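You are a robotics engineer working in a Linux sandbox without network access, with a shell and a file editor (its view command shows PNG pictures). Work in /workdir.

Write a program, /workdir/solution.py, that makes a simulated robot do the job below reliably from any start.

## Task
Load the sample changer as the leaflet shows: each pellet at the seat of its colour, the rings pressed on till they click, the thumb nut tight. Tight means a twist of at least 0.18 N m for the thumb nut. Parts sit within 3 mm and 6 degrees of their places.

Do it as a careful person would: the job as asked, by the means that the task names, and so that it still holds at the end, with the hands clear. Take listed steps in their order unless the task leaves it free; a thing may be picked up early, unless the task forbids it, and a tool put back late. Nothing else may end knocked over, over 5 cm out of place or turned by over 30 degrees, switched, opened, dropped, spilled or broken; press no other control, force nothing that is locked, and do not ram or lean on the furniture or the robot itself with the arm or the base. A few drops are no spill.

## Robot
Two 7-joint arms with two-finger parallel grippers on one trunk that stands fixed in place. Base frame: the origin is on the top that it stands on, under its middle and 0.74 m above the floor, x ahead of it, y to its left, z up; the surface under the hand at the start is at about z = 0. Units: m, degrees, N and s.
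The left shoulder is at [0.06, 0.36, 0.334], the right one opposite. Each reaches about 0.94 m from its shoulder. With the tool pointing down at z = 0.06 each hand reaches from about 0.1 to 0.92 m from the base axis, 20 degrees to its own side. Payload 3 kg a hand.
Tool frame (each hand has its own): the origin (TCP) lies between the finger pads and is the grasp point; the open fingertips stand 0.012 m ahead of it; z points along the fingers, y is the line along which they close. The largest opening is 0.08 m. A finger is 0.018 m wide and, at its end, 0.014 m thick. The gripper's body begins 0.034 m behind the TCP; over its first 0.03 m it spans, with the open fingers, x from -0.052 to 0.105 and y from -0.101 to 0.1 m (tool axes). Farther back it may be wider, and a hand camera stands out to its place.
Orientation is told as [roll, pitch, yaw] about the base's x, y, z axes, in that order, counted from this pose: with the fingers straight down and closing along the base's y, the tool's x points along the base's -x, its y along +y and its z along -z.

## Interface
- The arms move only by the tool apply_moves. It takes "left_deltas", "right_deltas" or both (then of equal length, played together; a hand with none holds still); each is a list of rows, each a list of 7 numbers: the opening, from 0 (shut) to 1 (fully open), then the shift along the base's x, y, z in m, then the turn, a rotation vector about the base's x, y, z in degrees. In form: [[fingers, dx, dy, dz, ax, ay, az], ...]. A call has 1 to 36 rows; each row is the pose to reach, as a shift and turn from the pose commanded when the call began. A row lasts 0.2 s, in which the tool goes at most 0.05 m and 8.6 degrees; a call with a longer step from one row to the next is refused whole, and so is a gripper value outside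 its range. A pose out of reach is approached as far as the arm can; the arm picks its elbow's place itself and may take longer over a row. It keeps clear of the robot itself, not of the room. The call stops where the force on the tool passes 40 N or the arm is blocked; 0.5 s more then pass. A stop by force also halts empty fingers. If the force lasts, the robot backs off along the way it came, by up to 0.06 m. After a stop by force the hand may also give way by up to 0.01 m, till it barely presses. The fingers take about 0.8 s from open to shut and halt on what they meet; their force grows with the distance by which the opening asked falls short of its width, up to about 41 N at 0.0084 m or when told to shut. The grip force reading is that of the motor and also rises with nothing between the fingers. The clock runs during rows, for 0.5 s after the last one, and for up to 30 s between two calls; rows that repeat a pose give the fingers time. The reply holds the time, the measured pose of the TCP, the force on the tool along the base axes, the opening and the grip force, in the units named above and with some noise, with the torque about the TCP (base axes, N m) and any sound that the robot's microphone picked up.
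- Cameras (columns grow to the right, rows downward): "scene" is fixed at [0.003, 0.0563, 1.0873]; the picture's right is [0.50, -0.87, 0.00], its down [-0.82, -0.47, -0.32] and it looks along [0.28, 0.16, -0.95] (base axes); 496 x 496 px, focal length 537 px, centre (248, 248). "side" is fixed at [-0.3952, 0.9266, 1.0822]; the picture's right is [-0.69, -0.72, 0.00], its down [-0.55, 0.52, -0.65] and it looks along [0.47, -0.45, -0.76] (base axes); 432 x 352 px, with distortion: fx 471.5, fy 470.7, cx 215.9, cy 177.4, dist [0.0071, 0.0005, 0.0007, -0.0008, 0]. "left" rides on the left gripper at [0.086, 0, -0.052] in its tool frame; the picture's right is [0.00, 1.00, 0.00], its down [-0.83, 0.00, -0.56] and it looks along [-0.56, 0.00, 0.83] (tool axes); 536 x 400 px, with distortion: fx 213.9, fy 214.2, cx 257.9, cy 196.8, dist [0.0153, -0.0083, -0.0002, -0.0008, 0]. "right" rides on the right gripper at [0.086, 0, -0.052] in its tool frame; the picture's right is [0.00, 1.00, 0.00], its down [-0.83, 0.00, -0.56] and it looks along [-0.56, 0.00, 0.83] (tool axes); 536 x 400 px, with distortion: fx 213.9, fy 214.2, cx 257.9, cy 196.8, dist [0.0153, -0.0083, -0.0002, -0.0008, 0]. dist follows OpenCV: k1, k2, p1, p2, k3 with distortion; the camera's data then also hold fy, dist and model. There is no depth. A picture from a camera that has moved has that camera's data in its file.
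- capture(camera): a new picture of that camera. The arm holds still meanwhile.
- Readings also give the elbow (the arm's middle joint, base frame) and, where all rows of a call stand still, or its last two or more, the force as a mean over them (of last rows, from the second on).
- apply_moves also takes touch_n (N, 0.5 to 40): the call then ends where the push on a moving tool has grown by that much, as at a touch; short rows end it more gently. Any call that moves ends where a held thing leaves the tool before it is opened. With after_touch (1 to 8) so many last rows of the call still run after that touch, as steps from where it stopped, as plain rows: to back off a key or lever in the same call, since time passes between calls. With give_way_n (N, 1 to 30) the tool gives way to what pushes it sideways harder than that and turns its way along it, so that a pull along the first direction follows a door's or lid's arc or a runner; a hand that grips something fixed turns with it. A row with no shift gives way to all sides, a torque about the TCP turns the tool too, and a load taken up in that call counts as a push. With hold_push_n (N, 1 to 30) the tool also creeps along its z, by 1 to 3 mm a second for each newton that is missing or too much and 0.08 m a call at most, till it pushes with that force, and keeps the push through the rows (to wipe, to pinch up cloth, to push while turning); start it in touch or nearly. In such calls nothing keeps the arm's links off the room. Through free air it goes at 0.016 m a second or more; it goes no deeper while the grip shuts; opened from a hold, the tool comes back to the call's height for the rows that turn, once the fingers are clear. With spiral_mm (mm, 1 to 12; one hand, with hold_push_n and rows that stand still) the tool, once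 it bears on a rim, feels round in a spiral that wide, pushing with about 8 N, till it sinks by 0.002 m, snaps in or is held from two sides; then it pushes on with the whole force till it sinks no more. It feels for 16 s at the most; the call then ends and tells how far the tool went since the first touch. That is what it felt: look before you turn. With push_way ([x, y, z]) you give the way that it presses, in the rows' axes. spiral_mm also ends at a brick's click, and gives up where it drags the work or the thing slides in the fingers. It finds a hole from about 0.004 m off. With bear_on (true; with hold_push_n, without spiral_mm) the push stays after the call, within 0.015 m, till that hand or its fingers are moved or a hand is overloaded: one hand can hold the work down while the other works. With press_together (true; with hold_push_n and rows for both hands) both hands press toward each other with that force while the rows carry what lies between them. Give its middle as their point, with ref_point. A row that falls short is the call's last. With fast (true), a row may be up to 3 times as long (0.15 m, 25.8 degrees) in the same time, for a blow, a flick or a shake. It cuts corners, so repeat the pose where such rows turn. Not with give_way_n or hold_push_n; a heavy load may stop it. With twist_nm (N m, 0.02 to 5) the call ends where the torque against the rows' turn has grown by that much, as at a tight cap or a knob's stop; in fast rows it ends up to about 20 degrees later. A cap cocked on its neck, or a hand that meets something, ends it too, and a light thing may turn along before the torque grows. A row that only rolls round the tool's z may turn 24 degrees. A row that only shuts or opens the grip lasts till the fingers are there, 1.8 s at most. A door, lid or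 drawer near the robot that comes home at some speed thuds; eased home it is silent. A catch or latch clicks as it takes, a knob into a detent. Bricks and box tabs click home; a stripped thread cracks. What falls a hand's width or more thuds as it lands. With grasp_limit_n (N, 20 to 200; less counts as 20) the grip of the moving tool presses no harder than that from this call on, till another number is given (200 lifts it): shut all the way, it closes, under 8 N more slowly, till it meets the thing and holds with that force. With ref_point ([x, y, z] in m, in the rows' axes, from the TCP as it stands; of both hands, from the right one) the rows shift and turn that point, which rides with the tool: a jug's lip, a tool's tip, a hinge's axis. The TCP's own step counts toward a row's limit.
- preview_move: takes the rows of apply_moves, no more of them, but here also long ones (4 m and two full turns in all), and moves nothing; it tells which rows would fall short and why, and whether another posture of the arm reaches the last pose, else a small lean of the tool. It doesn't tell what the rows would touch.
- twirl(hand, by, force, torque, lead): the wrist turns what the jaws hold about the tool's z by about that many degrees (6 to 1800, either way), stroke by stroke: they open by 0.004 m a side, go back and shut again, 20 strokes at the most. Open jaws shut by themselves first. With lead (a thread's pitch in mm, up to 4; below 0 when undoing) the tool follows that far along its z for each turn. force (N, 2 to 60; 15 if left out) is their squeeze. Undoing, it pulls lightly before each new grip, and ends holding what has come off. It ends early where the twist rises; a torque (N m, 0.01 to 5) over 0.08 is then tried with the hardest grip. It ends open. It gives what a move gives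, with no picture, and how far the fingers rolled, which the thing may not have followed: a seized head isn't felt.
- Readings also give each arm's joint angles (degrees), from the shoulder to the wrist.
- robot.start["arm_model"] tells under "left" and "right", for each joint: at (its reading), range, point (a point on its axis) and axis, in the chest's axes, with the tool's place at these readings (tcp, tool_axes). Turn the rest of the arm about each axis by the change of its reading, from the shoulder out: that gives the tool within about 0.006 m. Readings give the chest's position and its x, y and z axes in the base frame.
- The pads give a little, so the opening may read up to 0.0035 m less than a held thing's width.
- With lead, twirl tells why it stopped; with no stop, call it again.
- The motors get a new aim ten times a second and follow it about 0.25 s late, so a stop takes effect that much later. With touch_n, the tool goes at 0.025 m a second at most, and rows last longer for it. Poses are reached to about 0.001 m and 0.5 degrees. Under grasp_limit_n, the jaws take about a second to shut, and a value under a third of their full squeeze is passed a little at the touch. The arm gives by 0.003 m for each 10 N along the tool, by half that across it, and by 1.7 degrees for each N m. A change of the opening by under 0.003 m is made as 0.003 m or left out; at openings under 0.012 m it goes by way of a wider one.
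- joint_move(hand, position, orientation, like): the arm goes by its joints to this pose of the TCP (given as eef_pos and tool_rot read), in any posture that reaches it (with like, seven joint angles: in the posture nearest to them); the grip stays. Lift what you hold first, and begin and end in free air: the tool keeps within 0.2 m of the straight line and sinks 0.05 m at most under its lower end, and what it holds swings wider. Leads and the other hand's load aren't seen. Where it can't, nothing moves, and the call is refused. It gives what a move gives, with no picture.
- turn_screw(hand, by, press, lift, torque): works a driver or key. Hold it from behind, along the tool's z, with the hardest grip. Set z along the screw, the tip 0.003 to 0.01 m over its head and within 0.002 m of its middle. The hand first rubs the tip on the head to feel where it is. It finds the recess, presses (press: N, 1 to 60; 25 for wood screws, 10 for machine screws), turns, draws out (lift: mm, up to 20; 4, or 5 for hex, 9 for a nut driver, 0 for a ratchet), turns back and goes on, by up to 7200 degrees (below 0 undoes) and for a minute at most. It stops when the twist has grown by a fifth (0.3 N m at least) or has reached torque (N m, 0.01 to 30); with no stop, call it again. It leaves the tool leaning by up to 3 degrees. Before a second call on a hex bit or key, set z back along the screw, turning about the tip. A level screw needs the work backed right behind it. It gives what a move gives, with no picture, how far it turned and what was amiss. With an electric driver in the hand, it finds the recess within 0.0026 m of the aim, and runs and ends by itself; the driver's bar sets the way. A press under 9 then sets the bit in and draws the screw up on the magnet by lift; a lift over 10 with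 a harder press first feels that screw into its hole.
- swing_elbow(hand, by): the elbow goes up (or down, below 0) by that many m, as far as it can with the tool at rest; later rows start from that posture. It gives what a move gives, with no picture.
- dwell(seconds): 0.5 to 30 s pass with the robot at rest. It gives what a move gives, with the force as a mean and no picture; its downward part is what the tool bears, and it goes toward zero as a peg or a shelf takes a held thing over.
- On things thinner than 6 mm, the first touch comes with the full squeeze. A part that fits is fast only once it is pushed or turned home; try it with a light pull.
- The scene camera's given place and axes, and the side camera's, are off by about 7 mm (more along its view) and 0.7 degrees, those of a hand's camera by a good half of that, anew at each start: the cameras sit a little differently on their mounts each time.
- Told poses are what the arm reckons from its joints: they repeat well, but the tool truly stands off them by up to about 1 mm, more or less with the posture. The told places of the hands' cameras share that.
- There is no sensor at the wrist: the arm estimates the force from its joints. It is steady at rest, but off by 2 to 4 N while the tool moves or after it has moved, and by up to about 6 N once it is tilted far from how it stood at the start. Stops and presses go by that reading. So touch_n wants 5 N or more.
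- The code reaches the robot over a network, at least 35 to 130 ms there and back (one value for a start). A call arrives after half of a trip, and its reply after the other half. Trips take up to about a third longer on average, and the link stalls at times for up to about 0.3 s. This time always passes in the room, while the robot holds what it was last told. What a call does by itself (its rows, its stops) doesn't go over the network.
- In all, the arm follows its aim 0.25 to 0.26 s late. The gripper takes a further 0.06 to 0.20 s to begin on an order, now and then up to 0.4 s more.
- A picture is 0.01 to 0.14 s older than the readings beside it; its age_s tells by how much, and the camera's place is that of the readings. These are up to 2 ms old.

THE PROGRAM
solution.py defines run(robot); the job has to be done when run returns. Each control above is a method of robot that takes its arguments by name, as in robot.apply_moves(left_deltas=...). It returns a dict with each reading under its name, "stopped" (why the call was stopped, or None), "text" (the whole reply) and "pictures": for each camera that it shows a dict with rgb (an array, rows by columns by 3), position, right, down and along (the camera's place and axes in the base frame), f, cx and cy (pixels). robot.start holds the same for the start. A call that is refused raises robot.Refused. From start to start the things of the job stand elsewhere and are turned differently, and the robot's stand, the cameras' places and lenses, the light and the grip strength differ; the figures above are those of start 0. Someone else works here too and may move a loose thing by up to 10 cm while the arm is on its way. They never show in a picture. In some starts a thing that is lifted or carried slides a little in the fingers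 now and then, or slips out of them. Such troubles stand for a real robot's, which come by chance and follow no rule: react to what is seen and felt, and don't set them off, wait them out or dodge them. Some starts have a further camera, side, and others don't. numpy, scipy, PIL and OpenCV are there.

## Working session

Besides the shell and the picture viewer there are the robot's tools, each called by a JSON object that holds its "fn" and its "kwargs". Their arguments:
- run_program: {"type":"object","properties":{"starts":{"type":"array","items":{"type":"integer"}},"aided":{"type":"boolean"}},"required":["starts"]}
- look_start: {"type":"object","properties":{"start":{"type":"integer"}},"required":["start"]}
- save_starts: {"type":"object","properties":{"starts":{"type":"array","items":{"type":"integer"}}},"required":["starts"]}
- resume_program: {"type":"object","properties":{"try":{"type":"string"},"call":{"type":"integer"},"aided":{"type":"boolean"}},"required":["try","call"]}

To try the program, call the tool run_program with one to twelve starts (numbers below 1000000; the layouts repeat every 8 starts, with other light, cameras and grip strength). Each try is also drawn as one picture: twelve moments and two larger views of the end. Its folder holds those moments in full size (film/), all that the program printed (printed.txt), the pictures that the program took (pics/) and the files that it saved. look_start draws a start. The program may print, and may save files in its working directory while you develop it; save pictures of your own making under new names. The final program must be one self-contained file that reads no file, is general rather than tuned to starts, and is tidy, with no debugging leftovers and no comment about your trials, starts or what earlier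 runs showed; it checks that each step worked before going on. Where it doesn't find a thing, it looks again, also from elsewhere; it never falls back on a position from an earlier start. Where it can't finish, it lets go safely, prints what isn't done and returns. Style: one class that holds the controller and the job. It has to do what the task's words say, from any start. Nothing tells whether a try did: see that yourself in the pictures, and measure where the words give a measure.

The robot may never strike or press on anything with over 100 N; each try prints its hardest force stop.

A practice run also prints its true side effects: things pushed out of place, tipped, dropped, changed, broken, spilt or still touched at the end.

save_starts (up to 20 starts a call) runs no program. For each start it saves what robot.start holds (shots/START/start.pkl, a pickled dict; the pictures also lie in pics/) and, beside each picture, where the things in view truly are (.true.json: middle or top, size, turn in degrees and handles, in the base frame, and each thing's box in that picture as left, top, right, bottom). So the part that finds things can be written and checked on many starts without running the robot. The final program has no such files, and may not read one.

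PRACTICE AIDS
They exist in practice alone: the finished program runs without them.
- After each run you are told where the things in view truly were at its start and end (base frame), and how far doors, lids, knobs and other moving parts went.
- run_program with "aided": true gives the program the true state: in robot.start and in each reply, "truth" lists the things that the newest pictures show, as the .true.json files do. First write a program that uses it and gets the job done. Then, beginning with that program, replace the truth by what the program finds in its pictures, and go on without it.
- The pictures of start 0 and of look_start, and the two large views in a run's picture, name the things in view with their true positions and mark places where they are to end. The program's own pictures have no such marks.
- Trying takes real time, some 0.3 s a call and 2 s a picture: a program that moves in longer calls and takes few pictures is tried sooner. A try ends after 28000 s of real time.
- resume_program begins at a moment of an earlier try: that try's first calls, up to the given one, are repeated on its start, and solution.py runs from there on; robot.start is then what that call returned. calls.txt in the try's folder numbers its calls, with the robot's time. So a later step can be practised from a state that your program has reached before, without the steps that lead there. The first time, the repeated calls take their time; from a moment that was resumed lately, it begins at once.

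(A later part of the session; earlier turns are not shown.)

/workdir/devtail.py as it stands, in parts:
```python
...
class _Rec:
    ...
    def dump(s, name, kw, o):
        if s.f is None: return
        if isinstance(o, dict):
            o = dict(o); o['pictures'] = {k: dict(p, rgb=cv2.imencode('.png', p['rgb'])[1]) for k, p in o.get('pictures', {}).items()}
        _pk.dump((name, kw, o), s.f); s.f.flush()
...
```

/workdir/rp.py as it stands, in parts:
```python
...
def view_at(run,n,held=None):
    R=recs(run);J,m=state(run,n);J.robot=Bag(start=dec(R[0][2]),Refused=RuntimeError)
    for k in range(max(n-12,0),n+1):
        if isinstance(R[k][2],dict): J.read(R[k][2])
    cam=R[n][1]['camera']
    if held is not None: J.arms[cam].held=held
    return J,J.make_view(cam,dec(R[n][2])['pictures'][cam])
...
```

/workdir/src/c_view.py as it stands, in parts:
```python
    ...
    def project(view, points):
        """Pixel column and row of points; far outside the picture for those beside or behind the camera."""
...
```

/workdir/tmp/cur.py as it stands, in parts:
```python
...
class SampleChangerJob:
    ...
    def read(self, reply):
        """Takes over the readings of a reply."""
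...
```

View /workdir/tmp/a.png

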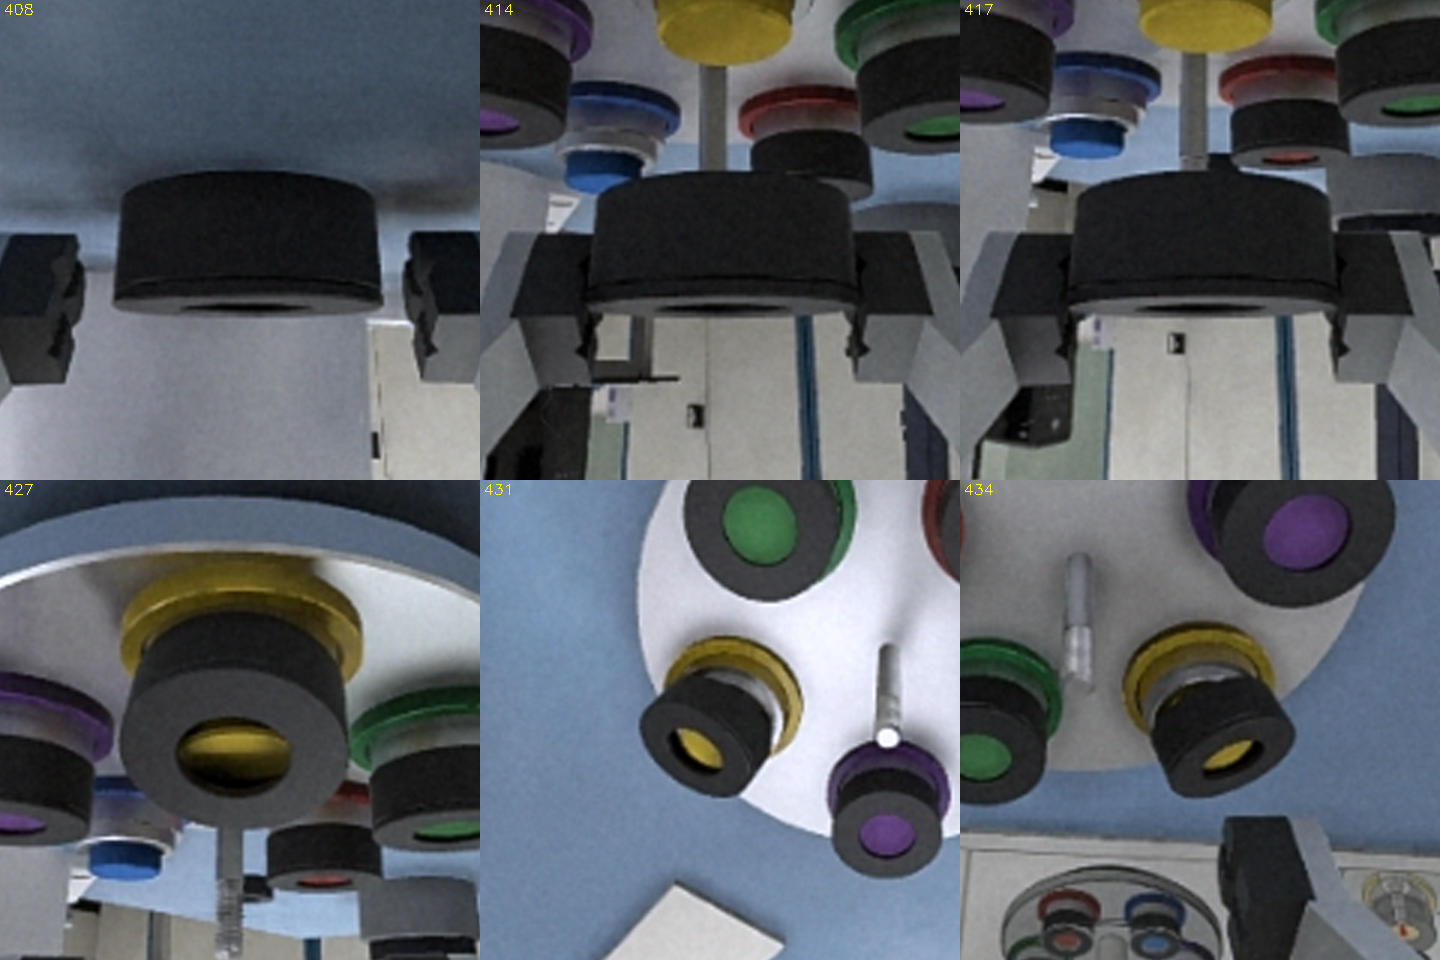

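```bash
cd /workdir; cat src/d_find* | sed -n 150,384p
```

```text
        pose, support = self.fit_changer(view, pose, rough=True)
        rims = self.seat_centres()[:, None] + self.circle(0.023, SEAT_TOP)[0]
        pixels = self.image_of_changer(view, pose, rims)
        hue, chroma = self.hue_and_chroma(self.sample(view.smooth, pixels))
        weights = (chroma - 0.2).clip(0) * (self.sample(view.clear, pixels) > 0.99)
        votes = ((self.hue_gaps(hue) < 22) * weights[..., None]).mean(1)
        _, order = linear_sum_assignment(votes, maximize=True)
        if support < 0.4 or (votes[np.arange(5), order] > 0.03).sum() < 4:
            return None
        return Bag(pose=pose, support=support, colours=[list(HUES)[i] for i in order])

    def calibrate(self, arm, views, pose):
        """Fits the hand camera's place on its mount together with the changer's pose; gives that pose."""
        def image_of(view, parameters, points):
            self.pose_camera(view, parameters[4:])
            return self.image_of_changer(view, parameters, points)

        both = np.r_[pose[:3], 0, arm.calibration]
        spread = np.r_[0.01, 0.01, 0.1, 1e-4, [0.005] * 3, [0.01] * 3]
        seats = self.seat_centres() + SEAT_TOP * UP
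        first = least_squares(lambda change: np.concatenate(
            [(image_of(view, both + change * spread, seats) - view.seats).ravel() for view in views] + [change]),
            np.zeros(10), loss="soft_l1").x
        both, _, _ = self.fit(views, self.changer_outline, image_of, both + first * spread, spread, (2.5, 2, 1.5),
                              rising=True)
        arm.calibration = both[4:]
        for view in views:
            self.pose_camera(view, arm.calibration)
        return both[:4]

    # ---------------------------------------------------------------- loose parts

    def part_outline(self, kind, eye):
        """The edges of a part that show from an eye, both counted from the middle of its foot."""
        shape = SHAPES[kind]
        distance = np.hypot(eye[0], eye[1]) + 1e-9
        points, directions = [], []
        for radius, z, side in shape.rims:
            rim, along = self.circle(radius, z, 20 + int(radius * 1500))
            facing = (rim[:, :2] @ eye[:2] - radius ** 2) / radius
            shows = (side * facing > 0) | (side == 0)
            points.append(rim[shows])
            directions.append(along[shows])
        if distance > 1.5 * shape.radius:
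            heights = np.arange(0.002, shape.wall - 0.001, 0.003)
            for side in (1, -1):
                angle = np.arctan2(eye[1], eye[0]) + side * np.arccos(shape.radius / distance)
                points.append(np.outer(heights, UP) + shape.radius * np.array([np.cos(angle), np.sin(angle), 0]))
                directions.append(np.tile(UP, (len(heights), 1)))
        return np.vstack(points), np.vstack(directions)

    def agreement(self, view, points, directions):
        """How well the picture's edges run along outlines (last axis but one), from -1 to 1."""
        pixels = self.project(view, points)
        along = self.project(view, points + 1e-3 * directions) - pixels
        along = along[..., 0] + 1j * along[..., 1]
        clear = self.sample(view.clear, pixels)
        match = -(self.sample(view.flow, pixels) * np.conj(along / (abs(along) + 1e-9)) ** 2).real
        return (match * clear).sum(-1) / np.maximum(clear.sum(-1), 0.7 * clear.shape[-1])

    def in_sight(self, view, points, grain=0.0045):
        """Whether a view shows points near the table's top well enough to find parts there."""
        flat = points.reshape(-1, 3)
        good = (self.sample(view.clear, self.project(view, flat)) > 0.99) & (self.grain(view, flat) < grain)
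        good &= self.on_table(flat) & ~self.behind_leaflet(view, flat) & ~self.under_robot(flat)
        if self.changer is not None:
            pose = self.changer.pose
            columns = np.vstack([[pose[0], pose[1], PLATE_RADIUS, SEAT_TOP], self.changer_columns(pose)])
            good[good] = ~self.screened(view.pos, flat[good], columns)
        return good.reshape(points.shape[:-1])

    def chances(self, view):
        """Per cell of the table, how likely a view is to reveal a part that stands there."""
        return self.in_sight(view, self.cells) * ((0.005 - self.grain(view, self.cells)) / 0.003).clip(0, 0.9)

    def round_spots(self, view):
        """Places at the parts' height round which the edges run in circles."""
        step, level = 0.0016, 0.018
        shown = self.cells[self.in_sight(view, self.cells)]
        if not len(shown):
            return []
        low, high = shown.min(0) - 0.04, shown.max(0) + 0.04
        x, y = np.meshgrid(np.arange(low[0], high[0], step), np.arange(low[1], high[1], step))
        points = np.stack([x, y, np.full_like(x, level)], -1)
        pixels = self.project(view, points)
        floor = EDGE_FLOOR * step / self.grain(view, points).clip(0.7 * step, 2 * step)
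        field = self.edge_field(self.sample(view.smooth, pixels), floor) * self.sample(view.clear, pixels)
        patch = self.grid((0, 0), 0.0256, step, 0) @ [1, 1j, 0]
        score = 0
        for radius in (0.0115, 0.014, 0.017, 0.0205):
            band = np.exp(-((abs(patch) - radius) / 0.0015) ** 2)
            kernel = band / band.sum() * np.exp(2j * np.angle(patch))
            score = np.maximum(score, cv2.filter2D(field.real, -1, kernel.real)
                               + cv2.filter2D(field.imag, -1, kernel.imag))
        peaks = (score == maximum_filter(score, 9)) & (score > 0.27)
        spots = points[peaks][np.argsort(-score[peaks])]
        return spots[self.in_sight(view, spots)][:60]

    def colour_round(self, view, centre, radius):
        """The colours along a level circle, where the view shows it."""
        pixels = self.project(view, centre + self.circle(radius, 0, 24)[0])
        clear = self.sample(view.clear, pixels) > 0.5
        return self.sample(view.smooth, pixels[clear] if clear.any() else pixels)

    def colour_of(self, view, kind, foot):
        """The name of the colour that a part at this place has, or None if it can't be of that kind."""
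        shape = SHAPES[kind]
        face = self.colour_round(view, foot + shape.height * UP, shape.face)
        hue, chroma = self.hue_and_chroma(np.median(face, 0))
        if kind == "pellet":
            name = list(HUES)[self.hue_gaps(hue).argmin()]
            return name if self.hue_gaps(hue).min() < 28 and chroma > (0.38 if name == "blue" else 0.2) else None
        top = np.median(face.mean(1))
        middle = np.median(self.colour_round(view, foot + shape.height * UP, 0.001).mean(1))
        ground = np.percentile(self.colour_round(view, foot + 0.004 * UP, shape.radius + 0.011).mean(1), 65)
        if kind in ("ring", "nut"):
            return "black" if top < 0.7 * ground and chroma < 0.3 else None
        bored = middle < 0.88 * top
        return "grey" if top > 0.5 * ground and chroma < 0.24 and bored == (kind != "cup") else None

    def match_part(self, view, kind, foot, reach=3):
        """The best match for a kind of part within a few pixels of a place, or None."""
        grain = float(self.grain(view, foot))
        step = np.clip(grain, 0.0007, 0.0015)
        shifts = self.grid((0, 0), reach * step, step, 0).reshape(-1, 1, 3)
        points, directions = self.part_outline(kind, view.pos - foot)
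        scores = self.agreement(view, foot + shifts + points, directions)
        foot = foot + shifts[scores.argmax(), 0]
        colour = self.colour_of(view, kind, foot) if scores.max() > 0.8 * SHAPES[kind].least else None
        if colour is None:
            return None
        return Bag(kind=kind, colour=colour, foot=foot, score=scores.max() - SHAPES[kind].least, missed=0,
                   error=grain + self.camera_error(view))

    def camera_error(self, view):
        if view.name not in HANDS:
            return 0.018
        return 0.001 if self.arms[view.name].calibrated else 0.008

    def detect(self, view):
        """The loose parts that a view shows standing on the table or the card."""
        options = []
        for spot in self.round_spots(view):
            hue, chroma = self.hue_and_chroma(np.median(self.colour_round(view, spot - 0.012 * UP, 0.024), 0))
            on_card = not (chroma > 0.14 and abs(hue - HUES["blue"]) < 25)
            for kind, shape in SHAPES.items():
                base = CARD_TOP if kind == "pellet" and on_card else 0.0
                for level in (shape.height, min(shape.height, 0.018) - 0.005):
                    point = view.pos + (spot - view.pos) * (view.pos[2] - base - level) / (view.pos[2] - spot[2])
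                    options.append(self.match_part(view, kind, point - level * UP))
        parts = []
        for part in sorted((part for part in options if part and part.score > 0),
                           key=lambda part: -part.score - SHAPES[part.kind].least):
            if not any(self.overlap(part, other) for other in parts):
                parts.append(part)
        return parts

    @staticmethod
    def overlap(part, other):
        apart = np.linalg.norm(part.foot[:2] - other.foot[:2])
        return apart < SHAPES[part.kind].radius + SHAPES[other.kind].radius - 0.003

    def take_stock(self, view):
        """Brings the list of loose parts up to date with a view."""
        seen = self.detect(view)
        self.unseen *= 1 - self.chances(view)
        costs = np.array([[(np.linalg.norm(old.foot[:2] - new.foot[:2]) + 0.012 * (old.kind != new.kind))
                           / (0.022 + old.error + new.error) for new in seen] for old in self.parts])
        costs = costs.reshape(len(self.parts), len(seen))
        pairs = {i: j for i, j in zip(*linear_sum_assignment(costs.clip(0, 1))) if costs[i, j] < 1}
        for i, old in enumerate(self.parts):
            if i in pairs:
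                new = seen[pairs[i]]
                moved = np.linalg.norm(old.foot[:2] - new.foot[:2]) > 2 * (old.error + new.error)
                if new.error < 1.2 * old.error or moved:
                    vars(old).update(vars(new))
            elif self.in_sight(view, old.foot + self.circle(0.025 + old.error, 0.012, 10)[0], 0.0028).all():
                old.missed += 1
        self.parts = [part for part in self.parts if part.missed < 2
                      and np.linalg.norm(part.foot[:2] - self.changer.pose[:2]) > PLATE_RADIUS]
        self.parts += [new for j, new in enumerate(seen) if j not in pairs.values()
                       and not any(self.overlap(new, old) and old.error < new.error for old in self.parts)]

    def fit_part(self, views, kind, foot, spread=(0.002, 0.002, 0.0007)):
        """The middle of an upright part's foot by its edges, and the share of its outline that fits."""
        foot, support, _ = self.fit(views, lambda view, foot: self.part_outline(kind, view.pos - foot),
                                    lambda view, foot, points: self.project(view, foot + points),
                                    foot, spread, (3, 2, 1.5))
        return foot, support

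    def locate(self, view, kind, foot, reach):
        """Like fit_part, for a part that may be some way off: of the best few matches, the one that fits best."""
        shifts = self.grid((0, 0), reach, 0.0008, 0)
        points, directions = self.part_outline(kind, view.pos - foot)
        scores = self.agreement(view, foot + shifts[:, :, None] + points, directions)
        peaks = scores == maximum_filter(scores, 3)
        fits = [self.fit_part([view], kind, foot + shift) for shift in shifts[peaks][np.argsort(-scores[peaks])[:3]]]
        return max(fits, key=lambda fit: fit[1] + self.agreement(view, fit[0] + points, directions))

    def held_points(self, grip, points):
        """A held part's points as seen from the TCP, in axes that are level while the tool points down.

        A grip is the middle of the part's foot in those axes, and its lean about the jaws' line.
        """
        grip = np.asarray(grip)
        return points @ np.swapaxes(self.turn("y", grip[..., 3]), -1, -2) + grip[..., None, :3]

    def measure_grip(self, view, held):
        """How a part sits between the fingers, and the share of its outline that fits."""
        view = Bag(**vars(view) | {"clear": view.past_fingers})
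        level = view.tool_rot @ TOOL_DOWN

        def outline(_, grip):
            eye = ((view.pos - view.tool_pos) @ level - grip[:3]) @ self.turn("y", grip[3])
            return self.part_outline(held.kind, eye)

        def image_of(_, grip, points):
            return self.project(view, view.tool_pos + self.held_points(grip, points) @ level.T)

        points, directions = outline(view, held.grip)
        grips = []
        for lean in np.radians([0, -4, 4, -8, 8, -12, 12, -17, 17, -23, 23]):
            for x, z, _ in self.grid((0, 0), 0.01, 0.001, 0).reshape(-1, 3):
                grips.append([*(self.turn("y", lean) @ held.grip[:3] + [x, 0, z]), held.grip[3] + lean])
        grips = np.array(grips)
        placed = self.held_points(grips, points) @ level.T
        ahead = self.held_points(grips, points + directions) @ level.T
        scores = self.agreement(view, view.tool_pos + placed, ahead - placed)
        scores -= np.linalg.norm((grips - held.grip) * [6, 6, 6, 0.2], axis=1)
        grip, support, _ = self.fit([view], outline, image_of, grips[scores.argmax()],
                                    (0.0015, 0.0007, 0.0015, 0.03), (2.5, 2, 1.5))
        shift = image_of(view, grip, points) - image_of(view, held.grip, points)
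        if abs(shift[:, 1]).max() < 2.2:
            grip, support, _ = self.fit([view], outline, image_of, held.grip, (0.0003, 0.0007, 0.0002, 0.003), (2, 1.5))
        return grip, support
```

```bash
cd /workdir; cat > t14.py <<'E'
import re,glob,sys,numpy as np,collections
D=collections.defaultdict(list)
for f in sorted(glob.glob('runs/%s/log.txt'%sys.argv[1])):
    for l in open(f):
        m=re.search(r'measure_grip \(view(\d+), \{kind=(\w+).*grip=\[(.*?)\].*tries=(\d).*-> \(\[(.*?)\], ([\d.]+)',l)
        if m:
            a=np.array(m[3].split(),float);b=np.array(m[5].split(),float)
            D[m[2],int(round(np.degrees(a[3])/15)*15)].append((f.split('/')[1][9:]+':'+m[1],*( (b-a)*[1e3,1e3,1e3,57.3]),float(m[6])))
for k in sorted(D):
    A=np.array([d[1:] for d in D[k]]);print(k,len(A),'med',np.median(A,0).round(2),'sd',A.std(0).round(2))
    for d in D[k]:
        if max(abs(d[1]),abs(d[2]),abs(d[3]))>.8 or abs(d[4])>1.8 or d[5]<.5: print('      %s %.1f %.1f %.1f %.1fdeg s%.2f'%d)
E
python t14.py '019*'
```

```text
('cover', -15) 1 med [ 0.1  -0.1   0.1  -0.01  0.71] sd [0. 0. 0. 0. 0.]
('cover', 0) 5 med [-0.1   0.    0.   -0.03  0.59] sd [0.1  0.12 0.06 0.03 0.16]
      105:517 -0.0 -0.1 0.0 0.0deg s0.37
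      108:527 -0.1 0.1 0.0 -0.0deg s0.47
('cup', -45) 3 med [-0.1   0.1  -0.1  -0.05  0.55] sd [0.5  0.05 0.05 0.46 0.04]
      105:196 0.0 0.1 -0.1 -0.0deg s0.47
      109:147 -1.1 0.1 0.0 -1.0deg s0.55
('cup', -15) 1 med [ 0.1   0.1  -0.1  -0.02  0.6 ] sd [0. 0. 0. 0. 0.]
('cup', 0) 26 med [ 0.1   0.1   0.   -0.02  0.55] sd [0.21 0.28 0.6  0.05 0.06]
      104:85 1.1 0.2 -3.1 0.2deg s0.68
      104:136 0.0 0.2 -0.1 -0.0deg s0.50
      106:123 0.1 0.1 -0.1 -0.0deg s0.50
      106:146 0.1 0.1 0.0 -0.0deg s0.49
      106:173 0.1 0.1 0.0 -0.0deg s0.49
      108:199 0.1 -0.5 0.0 0.0deg s0.49
('cup', 15) 4 med [ 0.05  0.1   0.   -0.06  0.6 ] sd [0.15 0.11 0.45 0.15 0.13]
      104:189 0.2 0.1 -1.0 -0.4deg s0.86
('cup', 30) 1 med [ 0.    0.2  -0.1   0.01  0.42] sd [0. 0. 0. 0. 0.]
      109:113 0.0 0.2 -0.1 0.0deg s0.42
('nut', -45) 1 med [-3.    0.    2.8  -0.18  0.86] sd [0. 0. 0. 0. 0.]
      105:566 -3.0 0.0 2.8 -0.2deg s0.86
('nut', 0) 8 med [0.   0.   0.   0.03 0.89] sd [0.73 0.15 1.36 2.1  0.06]
      104:544 1.7 0.0 -2.9 4.0deg s0.95
      104:548 -1.2 -0.0 2.4 -4.4deg s0.79
('nut', 15) 1 med [ 0.   -0.3   0.   -0.02  0.75] sd [0. 0. 0. 0. 0.]
('pellet', -15) 1 med [0.   0.4  0.   0.01 1.  ] sd [0. 0. 0. 0. 0.]
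('pellet', 0) 33 med [0.1  0.   0.   0.01 1.  ] sd [0.09 0.23 0.05 0.01 0.05]
('pellet', 15) 1 med [-0.1  -0.2  -0.1  -0.01  0.85] sd [0. 0. 0. 0. 0.]
('ring', -45) 4 med [ 0.    0.15 -0.05 -0.01  0.64] sd [0.92 0.08 0.05 1.96 0.06]
      103:384 2.1 0.2 -0.1 -4.5deg s0.70
('ring', -30) 3 med [0.1  0.1  0.   0.   0.63] sd [0.05 0.12 0.   0.01 0.03]
('ring', -15) 4 med [ 0.    0.    0.   -0.01  0.7 ] sd [0.11 0.09 0.04 0.01 0.05]
('ring', 0) 26 med [0.   0.   0.   0.02 0.77] sd [0.08 0.15 0.19 0.07 0.07]
      109:430 0.1 -0.1 0.9 -0.3deg s0.91
('ring', 15) 3 med [0.   0.   0.1  0.01 0.93] sd [0.05 0.08 0.05 0.04 0.05]
('ring', 30) 5 med [0.   0.1  0.   0.01 0.81] sd [0.81 0.12 1.4  2.06 0.1 ]
      107:414 2.0 0.0 -3.5 5.2deg s0.81
('spacer', 0) 6 med [-0.1   0.    0.    0.02  0.85] sd [0.23 0.2  0.33 1.02 0.06]
      106:463 0.5 -0.2 -0.9 2.7deg s0.73
```

```bash
cd /workdir; for a in 104:85 104:189 104:544 103:384 105:566 106:463 109:430 109:147; do r=${a%:*}; n=${a#*:}; echo "== $a"; grep -A9 "measure_grip (view$n," runs/019_start$r/log.txt | grep -v "joint\|fit_changer" | cut -c1-200 | sed 's/STOP.*/STOP/' | head -7; done
```

```text
== 104:85
 = measure_grip (view85, {kind=cup colour=grey grip=[ 0.0005 -0.     -0.0186  0.    ] site=4 tries=1}) -> ([ 0.0016  0.0002 -0.0217  0.0039], 0.6821) cpu0.2
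   #86 t140 r2.4 apply l n1 g0.00 d[ -1.7  -1.9 -22.4] {'touch_n': 8} -> [275.7 202.3  71.3] [ 0.   0.  74.8] F[ 1.8 -0.2 -0.3] w0.0384  
   #87 t141 r2.3 apply l n4 g0.00 d[ -0.1  -0.2 -11.7] {'touch_n': 8} -> [275.  201.7  59.9] [ 0.   0.  74.8] F[ 1.9 -1.1 -1.4] w0.0384  
   #88 t143 r3.7 apply l n10 g0.00 d[  0.    0.  -11.9] {'touch_n': 8} -> [276.2 201.6  55.4] [ 0.   0.  74.8] F[ 1.5 -1.3 -0.2] w0.0384 STOP
   #89 t152 r16.7 apply l n1 g0.00 d[0. 0. 0.] {'hold_push_n': 10, 'spiral_mm': 3, 'push_way': [0, 0, -1]} -> [275.8 203.8  50.7] [-0.3 -0.5 76. ] F[ 1.3 -3.3  1. ] w0.0384 STOP
   #90 t152 r1.6 apply l n1 g0.60 d[0. 0. 0.]  -> [275.7 203.8  50.6] [-0.3 -0.5 76. ] F[ 1.  -1.7  0.3] w0.0483  
   #91 t154 r1.4 apply l n3 g0.60 d[ 0.   0.  43.4]  -> [275.4 204.4  94.1] [-0.4 -0.5 76. ] F[1.2 0.3 1.8] w0.0483  
== 104:189
 = measure_grip (view189, {kind=cup colour=grey grip=[-0.0055 -0.     -0.0201  0.2618] site=2 tries=1}) -> ([-0.0053  0.0001 -0.0211  0.2548], 0.8571) cpu0.2
   #190 t286 r2.8 apply l n1 g0.00 d[ -0.9   0.5 -24.5] {'touch_n': 8} -> [177.1 263.4  71.7] [  0.  -14.5 130.1] F[ 2.2 -0.1  1.2] w0.0384  
   #191 t288 r1.5 apply l n4 g0.00 d[  0.    0.5 -12. ] {'touch_n': 8} -> [177.6 263.9  59.9] [  0.  -14.5 130.2] F[ 1.1 -2.1  0.5] w0.0384  
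   #192 t290 r2.8 apply l n10 g0.00 d[  0.    0.  -11.9] {'touch_n': 8} -> [177.5 263.7  52.6] [  0.  -14.6 130.2] F[ 2.3 -2.   3.1] w0.0384 STOP
   #193 t291 r1.0 apply l n1 g0.60 d[0. 0. 0.]  -> [177.5 263.7  52.5] [  0.  -14.6 130.2] F[ 2.  -1.7  2.5] w0.0483  
   #194 t292 r1.3 apply l n3 g0.60 d[ 0.   0.  43.6]  -> [177.2 264.6  95.9] [  0.  -14.5 130.1] F[ 1.5 -2.2  0.6] w0.0483  
 = fit_part ((view196), cup) -> ([0.1773 0.264  0.0298], 0.7307) cpu0.0
== 104:544
 = measure_grip (view544, {kind=nut colour=black grip=[-0.0008 -0.     -0.0158  0.    ] site=5 tries=1}) -> ([ 0.0009  0.     -0.0187  0.0695], 0.95) cpu0.1
> set_aside (right)
 = measure_grip (view548, {kind=nut colour=black grip=[ 0.0009  0.     -0.0187  0.0695] site=5 tries=1}) -> ([-0.0003 -0.     -0.0163 -0.007 ], 0.7909) cpu0.1
 = take_stock (view548) right {'cup': 1, 'pellet': 0, 'ring': 0, 'spacer': 0, 'cover': 0, 'nut': 0}
   #549 t804 r2.8 apply r n2 g0.00 d[ -1.1  -2.5 -45.7] {'touch_n': 8} -> [219.3  29.2  28.5] [  -0.3    0.5 -109.9] F[-0.6 -0.4  0.2] w0.0285  
   #550 t807 r2.7 apply r n12 g0.00 d[  0.6   0.4 -17.2] {'touch_n': 8} -> [220.7  30.1  16.7] [  -0.3    0.5 -109.9] F[ 0.5 -1.3  2.2] w0.0285 STOP
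   #551 t808 r0.7 apply r n1 g0.47 d[0. 0. 0.]  -> [220.7  30.1  16.6] [  -0.3    0.4 -109.9] F[ 0.5 -1.2  1. ] w0.0386  
== 103:384
 = measure_grip (view384, {kind=ring colour=black grip=[ 0.0124  0.     -0.0129 -0.7854] site=0 tries=1}) -> ([ 0.0145  0.0002 -0.013  -0.8646], 0.7041) cpu0.1
 = measure_grip (view387, {kind=ring colour=black grip=[ 0.0145  0.0002 -0.013  -0.8646] site=0 tries=1}) -> ([ 0.0144  0.0003 -0.013  -0.8647], 0.5866) cpu0.1
   #388 t567 r2.2 apply r n1 g0.00 d[ -0.1   0.4 -22.7] {'touch_n': 8} -> [381.7 250.8  85.2] [  0.   49.4 -20. ] F[ 0.2 -0.6  1.9] w0.0408  
   #389 t568 r1.9 apply r n5 g0.00 d[ -0.1  -0.1 -12.3] {'touch_n': 8} -> [381.7 250.7  73.3] [  0.   49.4 -20. ] F[ 1.4 -0.5  1.7] w0.0408  
   #390 t571 r5.2 apply r n12 g0.00 d[  0.    0.  -14.4] {'touch_n': 8} -> [382.1 251.2  64.8] [  0.   49.3 -20. ] F[ 0.6 -0.3  3.4] w0.0408 STOP
   #391 t574 r6.0 apply r n14 g0.00 d[  0.   0. -20.] {'touch_n': 32} -> [382.1 251.1  62.1] [ -0.1  49.6 -20.2] F[-0.1 -2.2  3.7] w0.0408 STOP
   #392 t575 r1.1 apply r n1 g0.00 d[0. 0. 2.]  -> [381.9 251.1  62.4] [ -0.2  49.6 -20.2] F[ 0.4 -0.5 -0.2] w0.0408  
== 105:566
 = measure_grip (view566, {kind=nut colour=black grip=[ 0.0089 -0.     -0.0169 -0.7854] site=5 tries=1}) -> ([ 0.0059  0.     -0.0141 -0.7886], 0.8617) cpu0.1
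 = take_stock (view566) right {'cup': 0, 'pellet': 0, 'ring': 0, 'spacer': 0, 'cover': 0, 'nut': 0}
   #567 t851 r2.8 apply r n2 g0.00 d[ -0.3  -0.2 -46.9] {'touch_n': 8} -> [333.1  45.9  26.4] [   0.    45.1 -179.9] F[2.6 1.5 1.1] w0.0286  
   #568 t854 r2.2 apply r n12 g0.00 d[ -0.1   0.1 -17.3] {'touch_n': 8} -> [332.7  46.2  18.5] [   0.1   45.1 -179.9] F[2.2 1.5 1.1] w0.0286 STOP
   #569 t855 r1.0 apply r n1 g0.47 d[0. 0. 0.]  -> [333.   45.1  18.5] [   0.1   45.1 -179.9] F[2.8 1.5 0.3] w0.0378  
   #570 t856 r1.0 apply r n4 g0.47 d[ 0.  0. 55.]  -> [333.   45.4  73.2] [   0.    45.1 -179.9] F[ 3.3  1.3 -0.9] w0.0378  
state 570
== 106:463
 = measure_grip (view463, {kind=spacer colour=grey grip=[-0.0004 -0.     -0.0318  0.    ] site=5 tries=1}) -> ([ 0.0001 -0.0002 -0.0327  0.0478], 0.7319) cpu0.1
   #464 t715 r1.8 apply r n1 g0.00 d[  1.4   0.2 -14. ] {'touch_n': 8} -> [345.4 224.2 139. ] [  -0.2   -2.5 -165.8] F[ 1.4 -0.2 -0.4] w0.0214  {'stops so far': '1, the hardest at 40 N'}
   #465 t717 r1.6 apply r n5 g0.00 d[  0.4  -0.1 -12.3] {'touch_n': 8} -> [345.4 224.2 126.2] [  -0.2   -2.5 -165.8] F[ 1.5  0.1 -0.5] w0.0214  {'stops so far': '1, the hardest at 40 N'}
   #466 t719 r2.5 apply r n10 g0.00 d[  0.   0. -11.] {'touch_n': 8} -> [345.4 224.3 115.8] [  -0.2   -2.5 -165.8] F[ 2.2 -0.3 -1.6] w0.0214  {'stops so far': '1, the hardest at 40 N'}
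   #467 t722 r3.9 apply r n13 g0.00 d[  0.    0.  -48.9] {'touch_n': 8} -> [345.4 224.3  66.6] [  -0.2   -2.5 -165.8] F[-3.   0.9  0. ] w0.0214  {'stops so far': '1, the hardest at 40 N'}
   #468 t725 r3.8 apply r n7 g0.00 d[ 0.   0.  -7.7] {'touch_n': 8} -> [345.1 224.1  61.9] [  -0.2   -2.5 -165.8] F[-1.7  0.2 -0.3] w0.0214 STOP
   #469 t726 r0.9 apply r n1 g0.38 d[0. 0. 0.]  -> [346.1 223.8  62. ] [  -0.2   -2.5 -165.8] F[-1.   0.8 -0.8] w0.0304  {'stops so far': '1, the hardest at 40 N'}
== 109:430
 = measure_grip (view430, {kind=ring colour=black grip=[ 0.0001 -0.     -0.0164  0.    ] site=2 tries=1}) -> ([ 0.0002 -0.0001 -0.0155 -0.0061], 0.907) cpu0.1
   #431 t651 r1.7 apply r n1 g0.00 d[  0.5   0.4 -24.5] {'touch_n': 8} -> [ 282.2 -220.9   80.1] [   0.     0.1 -167.6] F[-1.   0.2  1.5] w0.0408  
   #432 t652 r1.7 apply r n4 g0.00 d[ -0.1   0.4 -11.5] {'touch_n': 8} -> [ 282.3 -219.6   69.1] [   0.     0.2 -167.5] F[0.8 0.1 1.5] w0.0408  
   #433 t655 r3.4 apply r n12 g0.00 d[  0.    0.  -14.1] {'touch_n': 8} -> [ 282.5 -219.9   60.1] [   0.     0.2 -167.5] F[ 0.3 -0.4  2.7] w0.0408 STOP
   #434 t657 r3.3 apply r n14 g0.00 d[  0.   0. -20.] {'touch_n': 32} -> [ 282.1 -220.1   58.7] [   0.1    0.2 -167.7] F[-0.3  1.1  3.6] w0.0405 STOP
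   #435 t658 r1.1 apply r n1 g0.00 d[0. 0. 2.]  -> [ 282.3 -220.    60.3] [   0.2    0.3 -167.6] F[-1.   1.  -1.2] w0.0405  
   #436 t659 r0.8 apply r n1 g0.62 d[0. 0. 0.]  -> [ 282.3 -220.    60.3] [   0.2    0.3 -167.1] F[-0.8  1.1 -0.5] w0.0505  
== 109:147
 = measure_grip (view147, {kind=cup colour=grey grip=[ 0.0149 -0.     -0.0146 -0.7854] site=3 tries=1}) -> ([ 0.0138  0.0001 -0.0146 -0.8033], 0.5493) cpu0.1
   #148 t248 r2.7 apply r n1 g0.00 d[  0.5  -0.6 -25.9] {'touch_n': 8} -> [ 290.4 -292.8   70. ] [ -0.4  46.1 -50.1] F[ 1.9 -1.9 -3.3] w0.0389  
   #149 t250 r2.2 apply r n4 g0.00 d[  0.3   0.3 -12. ] {'touch_n': 8} -> [ 291.  -292.4   58.2] [ -0.4  46.1 -50.1] F[ 0.6 -1.4 -2.2] w0.0389  
   #150 t252 r3.7 apply r n10 g0.00 d[  0.    0.  -11.9] {'touch_n': 8} -> [ 290.5 -292.    51. ] [ -0.3  46.1 -50. ] F[ 0.5 -0.7 -0.5] w0.0389 STOP
   #151 t253 r1.8 apply r n1 g0.60 d[0. 0. 0.]  -> [ 290.5 -292.    51. ] [ -0.3  46.1 -50. ] F[ 0.4 -0.3 -1. ] w0.0478  
   #152 t254 r1.8 apply r n3 g0.60 d[ 0.   0.  44.9]  -> [ 291.1 -292.3   95.4] [ -0.3  46.  -50.1] F[ 1.5 -0.2 -4.7] w0.0478  
 = fit_part ((view154), cup) -> ([ 0.2903 -0.2911  0.0314], 0.6119) cpu0.0
```

```bash
cd /workdir; sed -n '/def fit(/,/^    def [a-z_]*(self, view):/p' src/*.py | head -75; sed -n '/def make_view/,/^    @static/p' src/c_view.py | head -60
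```

```text
    def fit(self, views, outline, image_of, guess, spread, reaches, rising=False):
        """Fits a model's parameters to the edges in some views.

        outline(view, parameters) gives the model's edge points and their directions in its own frame,
        image_of(view, parameters, points) their pixels; spread is how far each parameter may be off.
        Returns the parameters, the share of the unhidden outline that lies on edges, and their errors.
        """
        guess, spread = np.array(guess, float), np.array(spread, float)
        best = guess
        for reach in reaches:
            matches, seen = [], 0
            for view in views:
                points, directions = outline(view, best)
                pixels = image_of(view, best, points)
                along = image_of(view, best, points + 1e-3 * directions) - pixels
                normals = along[:, ::-1] * [-1, 1] / (np.linalg.norm(along, axis=1)[:, None] + 1e-9)
                found, weights = self.nearest_edges(view, pixels, normals, reach, rising)
                seen += (self.sample(view.clear, pixels) > 0.99).sum()
                use = weights > 0
                matches.append((view, points[use], found[use], normals[use], weights[use]))
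            weights = np.concatenate([match[4] for match in matches])

            def misses(parameters):
                return np.concatenate([((image_of(view, parameters, points) - found) * normals).sum(1)
                                       for view, points, found, normals, _ in matches])

            scale = max(0.35, reach / 4)
            for _ in range(4):
                miss = misses(best)
                slopes = np.stack([(misses(best + step) - miss) * 1e3 for step in np.diag(spread) * 1e-3], 1)
                trust = weights / (1 + (miss / scale) ** 2) / (9 * scale ** 2)
                normal = slopes.T @ (slopes * trust[:, None]) + np.eye(len(best))
                best = best - spread * np.linalg.solve(normal, slopes.T @ (trust * miss) + (best - guess) / spread)
        support = (weights * (abs(misses(best)) < 0.8)).sum() / max(seen, 20)
        return best, support, spread * np.sqrt(np.diag(np.linalg.inv(normal)))

    @staticmethod
    def circle(radius, z, count=48):
        """Points of a level circle about the origin, and their anticlockwise directions."""
        angles = np.linspace(0, 2 * np.pi, count, endpoint=False)
        out = np.c_[np.cos(angles), np.sin(angles), np.zeros(count)]
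        return out * radius + z * UP, np.cross(UP, out)

    @staticmethod
    def screened(eye, points, columns):
        """Whether upright cylinders (x, y, radius, top) stand between an eye and the points."""
        columns = np.reshape(columns, (-1, 4))
        sight = eye - points
        rise = (columns[:, 3] - points[:, 2:]) / np.maximum(sight[:, 2:], 1e-6)
        offsets = columns[:, :2] - points[:, None, :2]
        nearest = np.einsum("nck,nk->nc", offsets, sight[:, :2]) / ((sight[:, :2] ** 2).sum(1)[:, None] + 1e-9)
        gaps = offsets - np.minimum(nearest.clip(0), rise)[..., None] * sight[:, None, :2]
        return ((rise > 0) & (np.linalg.norm(gaps, axis=2) < columns[:, 2])).any(1)

    @staticmethod
    def hue_and_chroma(rgb):
        rgb = np.asarray(rgb, np.float32)
        hsv = cv2.cvtColor(rgb.reshape(-1, 1, 3), cv2.COLOR_RGB2HSV).reshape(rgb.shape)
        return hsv[..., 0], hsv[..., 1] * hsv[..., 2] / (hsv[..., 2] + 10)

    @staticmethod
    def hue_gaps(hue):
        return abs((np.asarray(hue)[..., None] - list(HUES.values()) + 180) % 360 - 180)

    # ---------------------------------------------------------------- the changer

    def seat_centres(self, pose=(0, 0, 0)):
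        angles = pose[2] + np.arange(5) * 2 * np.pi / 5
        return np.c_[pose[0] + SEAT_CIRCLE * np.cos(angles), pose[1] + SEAT_CIRCLE * np.sin(angles), np.zeros(5)]

    def changer_columns(self, pose=(0, 0, 0), without=None):
        """The stud and what the changer holds so far, as upright cylinders (x, y, radius, top)."""
        columns = [[pose[0], pose[1], 0.004, STUD_TOP]]
        for site, centre in zip(self.sites, [*self.seat_centres(pose), pose]):
            columns += [[centre[0], centre[1], SHAPES[kind].radius, SHAPES[kind].rest + SHAPES[kind].height]
    def make_view(self, name, picture):
        """A picture with its camera's pose, its edges and the pixels that the robot doesn't hide."""
        if name not in self.gains:
            self.gains[name] = self.white_balance(picture["rgb"])
        image = picture["rgb"].astype(np.float32) * self.gains[name]
        view = Bag(name=name, image=image, smooth=cv2.GaussianBlur(image, (0, 0), 0.7),
                   pos=np.array(picture["position"]), rot=self.camera_axes(picture),
                   focal=np.array([picture["f"], picture.get("fy", picture["f"])]),
                   centre=np.array([picture["cx"], picture["cy"]]) - 0.5,
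                   dist=np.array(picture.get("dist", np.zeros(5))))
        if name in HANDS:
            arm = self.arms[name]
            view.tool_pos, view.tool_rot = arm.pos.copy(), view.rot @ arm.mount_rot.T
            self.pose_camera(view, arm.calibration)
        view.flow = self.edge_field(view.smooth)
        view.past_fingers = self.unhidden(view, *self.robot_balls(name))
        view.clear = view.past_fingers.copy()
        for arm in self.arms.values():
            if arm.held:
                load = self.load_balls(arm.held, sheet=False)
                view.clear *= self.unhidden(view, arm.pos + load[:, :3] @ arm.rot.T, load[:, 3])
        return view

    def pose_camera(self, view, calibration):
        """Sets a hand camera's pose from the tool's, with a small shift and turn of the camera on its mount."""
        arm = self.arms[view.name]
        view.pos = view.tool_pos + view.tool_rot @ (arm.mount_pos + calibration[:3])
        view.rot = view.tool_rot @ Rotation.from_rotvec(calibration[3:]).as_matrix() @ arm.mount_rot

    @staticmethod
```

```bash
cd /workdir; cat > mk_grips.py <<'E'
from rp import *
import re
out=[]
for f in sorted(sum((glob.glob('runs/%s/log.txt'%p) for p in sys.argv[2:]),[])):
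    run=f.split('/')[1];ref=None;L=open(f).read().split('\n');last=None
    for k,l in enumerate(L):
        m=re.search(r'fit_part \(\(view(\d+)\)',l)
        if m: last=int(m[1])
        if l.startswith('> take'): ref=None;first=True
        m=re.search(r'measure_grip \(view(\d+), \{kind=(\w+).*grip=\[(.*?)\].*tries=(\d).*-> \(\[(.*?)\], ([\d.]+)',l)
        if m:
            if first: ref=last;g0=np.array(m[3].split(),float);first=False
            held=Bag(kind=m[2],grip=g0)
            J,v=view_at(run,int(m[1]),held);_,r=view_at(run,ref)
            def slim(v):
                d=dict(vars(v));c=J.project(v,v.tool_pos+v.tool_rot[:,2]*.012).astype(int);o=np.maximum(c-100,0)
                for key in('image','smooth','flow','clear','past_fingers'): d[key]=d[key][o[1]:o[1]+200,o[0]:o[0]+200].copy()
                d['centre']=d['centre']-o;return Bag(**d)
            out.append(Bag(run=run[9:],n=int(m[1]),held=held,view=slim(v),ref=slim(r),log=[x for x in L[k+1:k+12] if 'apply' in x]))
pickle.dump(out,open(sys.argv[1],'wb'));print(len(out))
E
time python mk_grips.py tmp/grips.pkl '019*' '015*' '014*'; sed -n '/def project/,/def grain/p;/def nearest_edges/,/def fit(/p;/def edge_field/,/return/p' src/c_view.py src/d_find.py
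```

```text
289
    def edge_field(image, floor=EDGE_FLOOR):
        """Per pixel a complex number: twice the gradient's angle, and a length that tends to 1 on edges."""
        root = np.sqrt(image.clip(0) + 6)
        grad = cv2.Sobel(root, -1, 1, 0, scale=1 / 8) + 1j * cv2.Sobel(root, -1, 0, 1, scale=1 / 8)
        field = (grad ** 2).sum(2)
        return (field / (abs(field) + floor ** 2)).astype(np.complex64)
    def project(view, points):
        """Pixel column and row of points; far outside the picture for those beside or behind the camera."""
        local = (points - view.pos) @ view.rot
        depth = np.maximum(local[..., 2], 1e-6)
        x, y = local[..., 0] / depth, local[..., 1] / depth
        x, y = x.clip(-2, 2), y.clip(-2, 2)
        k1, k2, p1, p2, k3 = view.dist
        r2 = x * x + y * y
        scale = 1 + r2 * (k1 + r2 * (k2 + r2 * k3))
        bent = np.stack([x * scale + 2 * p1 * x * y + p2 * (r2 + 2 * x * x),
                         y * scale + p1 * (r2 + 2 * y * y) + 2 * p2 * x * y], -1)
        return np.where(local[..., 2:] > 1e-6, bent * view.focal + view.centre, -100.0)

    @staticmethod
    def rays(view, pixels):
        matrix = np.array([[view.focal[0], 0, view.centre[0]], [0, view.focal[1], view.centre[1]], [0, 0, 1]])
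        flat = cv2.undistortPoints(np.array(pixels, float).reshape(-1, 1, 2), matrix, view.dist)[:, 0]
        rays = np.c_[flat, np.ones(len(flat))] @ view.rot.T
        return rays / np.linalg.norm(rays, axis=1)[:, None]

    @staticmethod
    def sample(image, pixels):
        """Interpolated values of an image at an array of pixels; zero outside."""
        if np.iscomplexobj(image):
            pair = SampleChangerJob.sample(image.view(np.float32).reshape(image.shape + (2,)), pixels)
            return pair[..., 0] + 1j * pair[..., 1]
        flat = pixels.reshape(-1, 2).astype(np.float32)
        padded = np.vstack([flat, np.zeros((-len(flat) % 1024 or 1024, 2), np.float32)]).reshape(-1, 1024, 2)
        values = cv2.remap(image, padded, None, cv2.INTER_LINEAR)
        return values.reshape((-1,) + image.shape[2:])[:len(flat)].reshape(pixels.shape[:-1] + image.shape[2:])

    def robot_balls(self, camera):
        """Centres and radii of balls round all of the robot that can get in a camera's way."""
        centres, radii = [STAND_BALLS[:, :3]], [STAND_BALLS[:, 3]]
        for arm in self.arms.values():
            own = arm.name == camera
            body, size = self.balls(arm, arm.q[None])
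            fingers = self.finger_balls(arm.width, fine=own)
            keep = slice(WRIST_BALL if own else None)
            centres += [body[0, keep], arm.foot[:, :3], arm.pos + fingers[:, :3] @ arm.rot.T]
            radii += [size[keep], arm.foot[:, 3], fingers[:, 3]]
        return np.vstack(centres), np.concatenate(radii)

    def unhidden(self, view, centres, radii):
        """1 for the pixels in which none of the balls stands in front of what may stand on the table, else 0."""
        centres = centres - view.pos
        outside = np.linalg.norm(centres, axis=1) > radii + 0.005
        centres, radii = centres[outside], radii[outside]
        rows, cols = view.image.shape[:2]
        grid = np.stack(np.meshgrid(np.arange(1.5, cols, 4), np.arange(1.5, rows, 4)), -1)
        rays = self.rays(view, grid)
        along = rays @ centres.T
        chords = radii ** 2 + along ** 2 - (centres ** 2).sum(1)
        heights = view.pos[2] + (along - np.sqrt(chords.clip(0))) * rays[:, 2:]
        hidden = ((along > 0) & (chords > 0) & ((heights > 0.026) | (along < 0.14))).any(1)
        clear = cv2.resize((~hidden).reshape(grid.shape[:2]).astype(np.float32), None, fx=4, fy=4)[:rows, :cols]
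        clear[:2] = clear[-2:] = clear[:, :2] = clear[:, -2:] = 0
        return np.ascontiguousarray(clear)

    @staticmethod
    def finger_balls(width, fine=False):
        """Balls that enclose both fingers at an opening, in the tool frame."""
        balls = (FINGER_OUTLINE if fine else FINGER_BALLS) + [0, width / 2, 0, 0]
        return np.vstack([balls, balls * [1, -1, 1, 1]])

    @staticmethod
    def grid(centre, half, step, z):
        """Points of a level square; the first index runs along y, the second along x."""
        line = np.arange(-half, half + step / 2, step)
        x, y = np.meshgrid(centre[0] + line, centre[1] + line)
        return np.stack([x, y, np.full_like(x, z)], -1)

    @staticmethod
    def grain(view, points):
    def nearest_edges(self, view, pixels, normals, reach, rising=False):
        """The strongest edge within reach of each pixel along its normal, and its contrast.

        With rising, only steps from a deep colour to a pale one count.
        """
        offsets = np.arange(-reach - 1.5, reach + 1.6, 0.5)
        profile = self.sample(view.smooth, pixels[:, None] + normals[:, None] * offsets[:, None])
        if rising:
            profile = profile.min(2)
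            steps = profile[:, 4:] - profile[:, :-4]
        else:
            steps = np.linalg.norm(profile[:, 4:] - profile[:, :-4], axis=2) / np.sqrt(3)
        offsets, rows = offsets[2:-2], np.arange(len(pixels))
        peaks = (steps[:, 1:-1] >= steps[:, 2:]) & (steps[:, 1:-1] > steps[:, :-2])
        best = 1 + (peaks * steps[:, 1:-1] * np.exp(-0.7 * (offsets[1:-1] / reach) ** 2)).argmax(1)
        before, peak, after = steps[rows, best - 1], steps[rows, best], steps[rows, best + 1]
        shift = offsets[best] + 0.25 * ((before - after) / np.minimum(before - 2 * peak + after, -1e-6)).clip(-1, 1)
        found = pixels + normals * shift[:, None]
        floor = 3 + 0.04 * profile.reshape(len(pixels), -1).mean(1)
        contrast = np.where(peaks[rows, best - 1] & (self.sample(view.clear, found) > 0.99), peak, 0)
        return found, (contrast / floor - 1).clip(0, 1)

    def fit(self, views, outline, image_of, guess, spread, reaches, rising=False):
real	0m33.105s
user	0m58.378s
sys	0m5.719s
```

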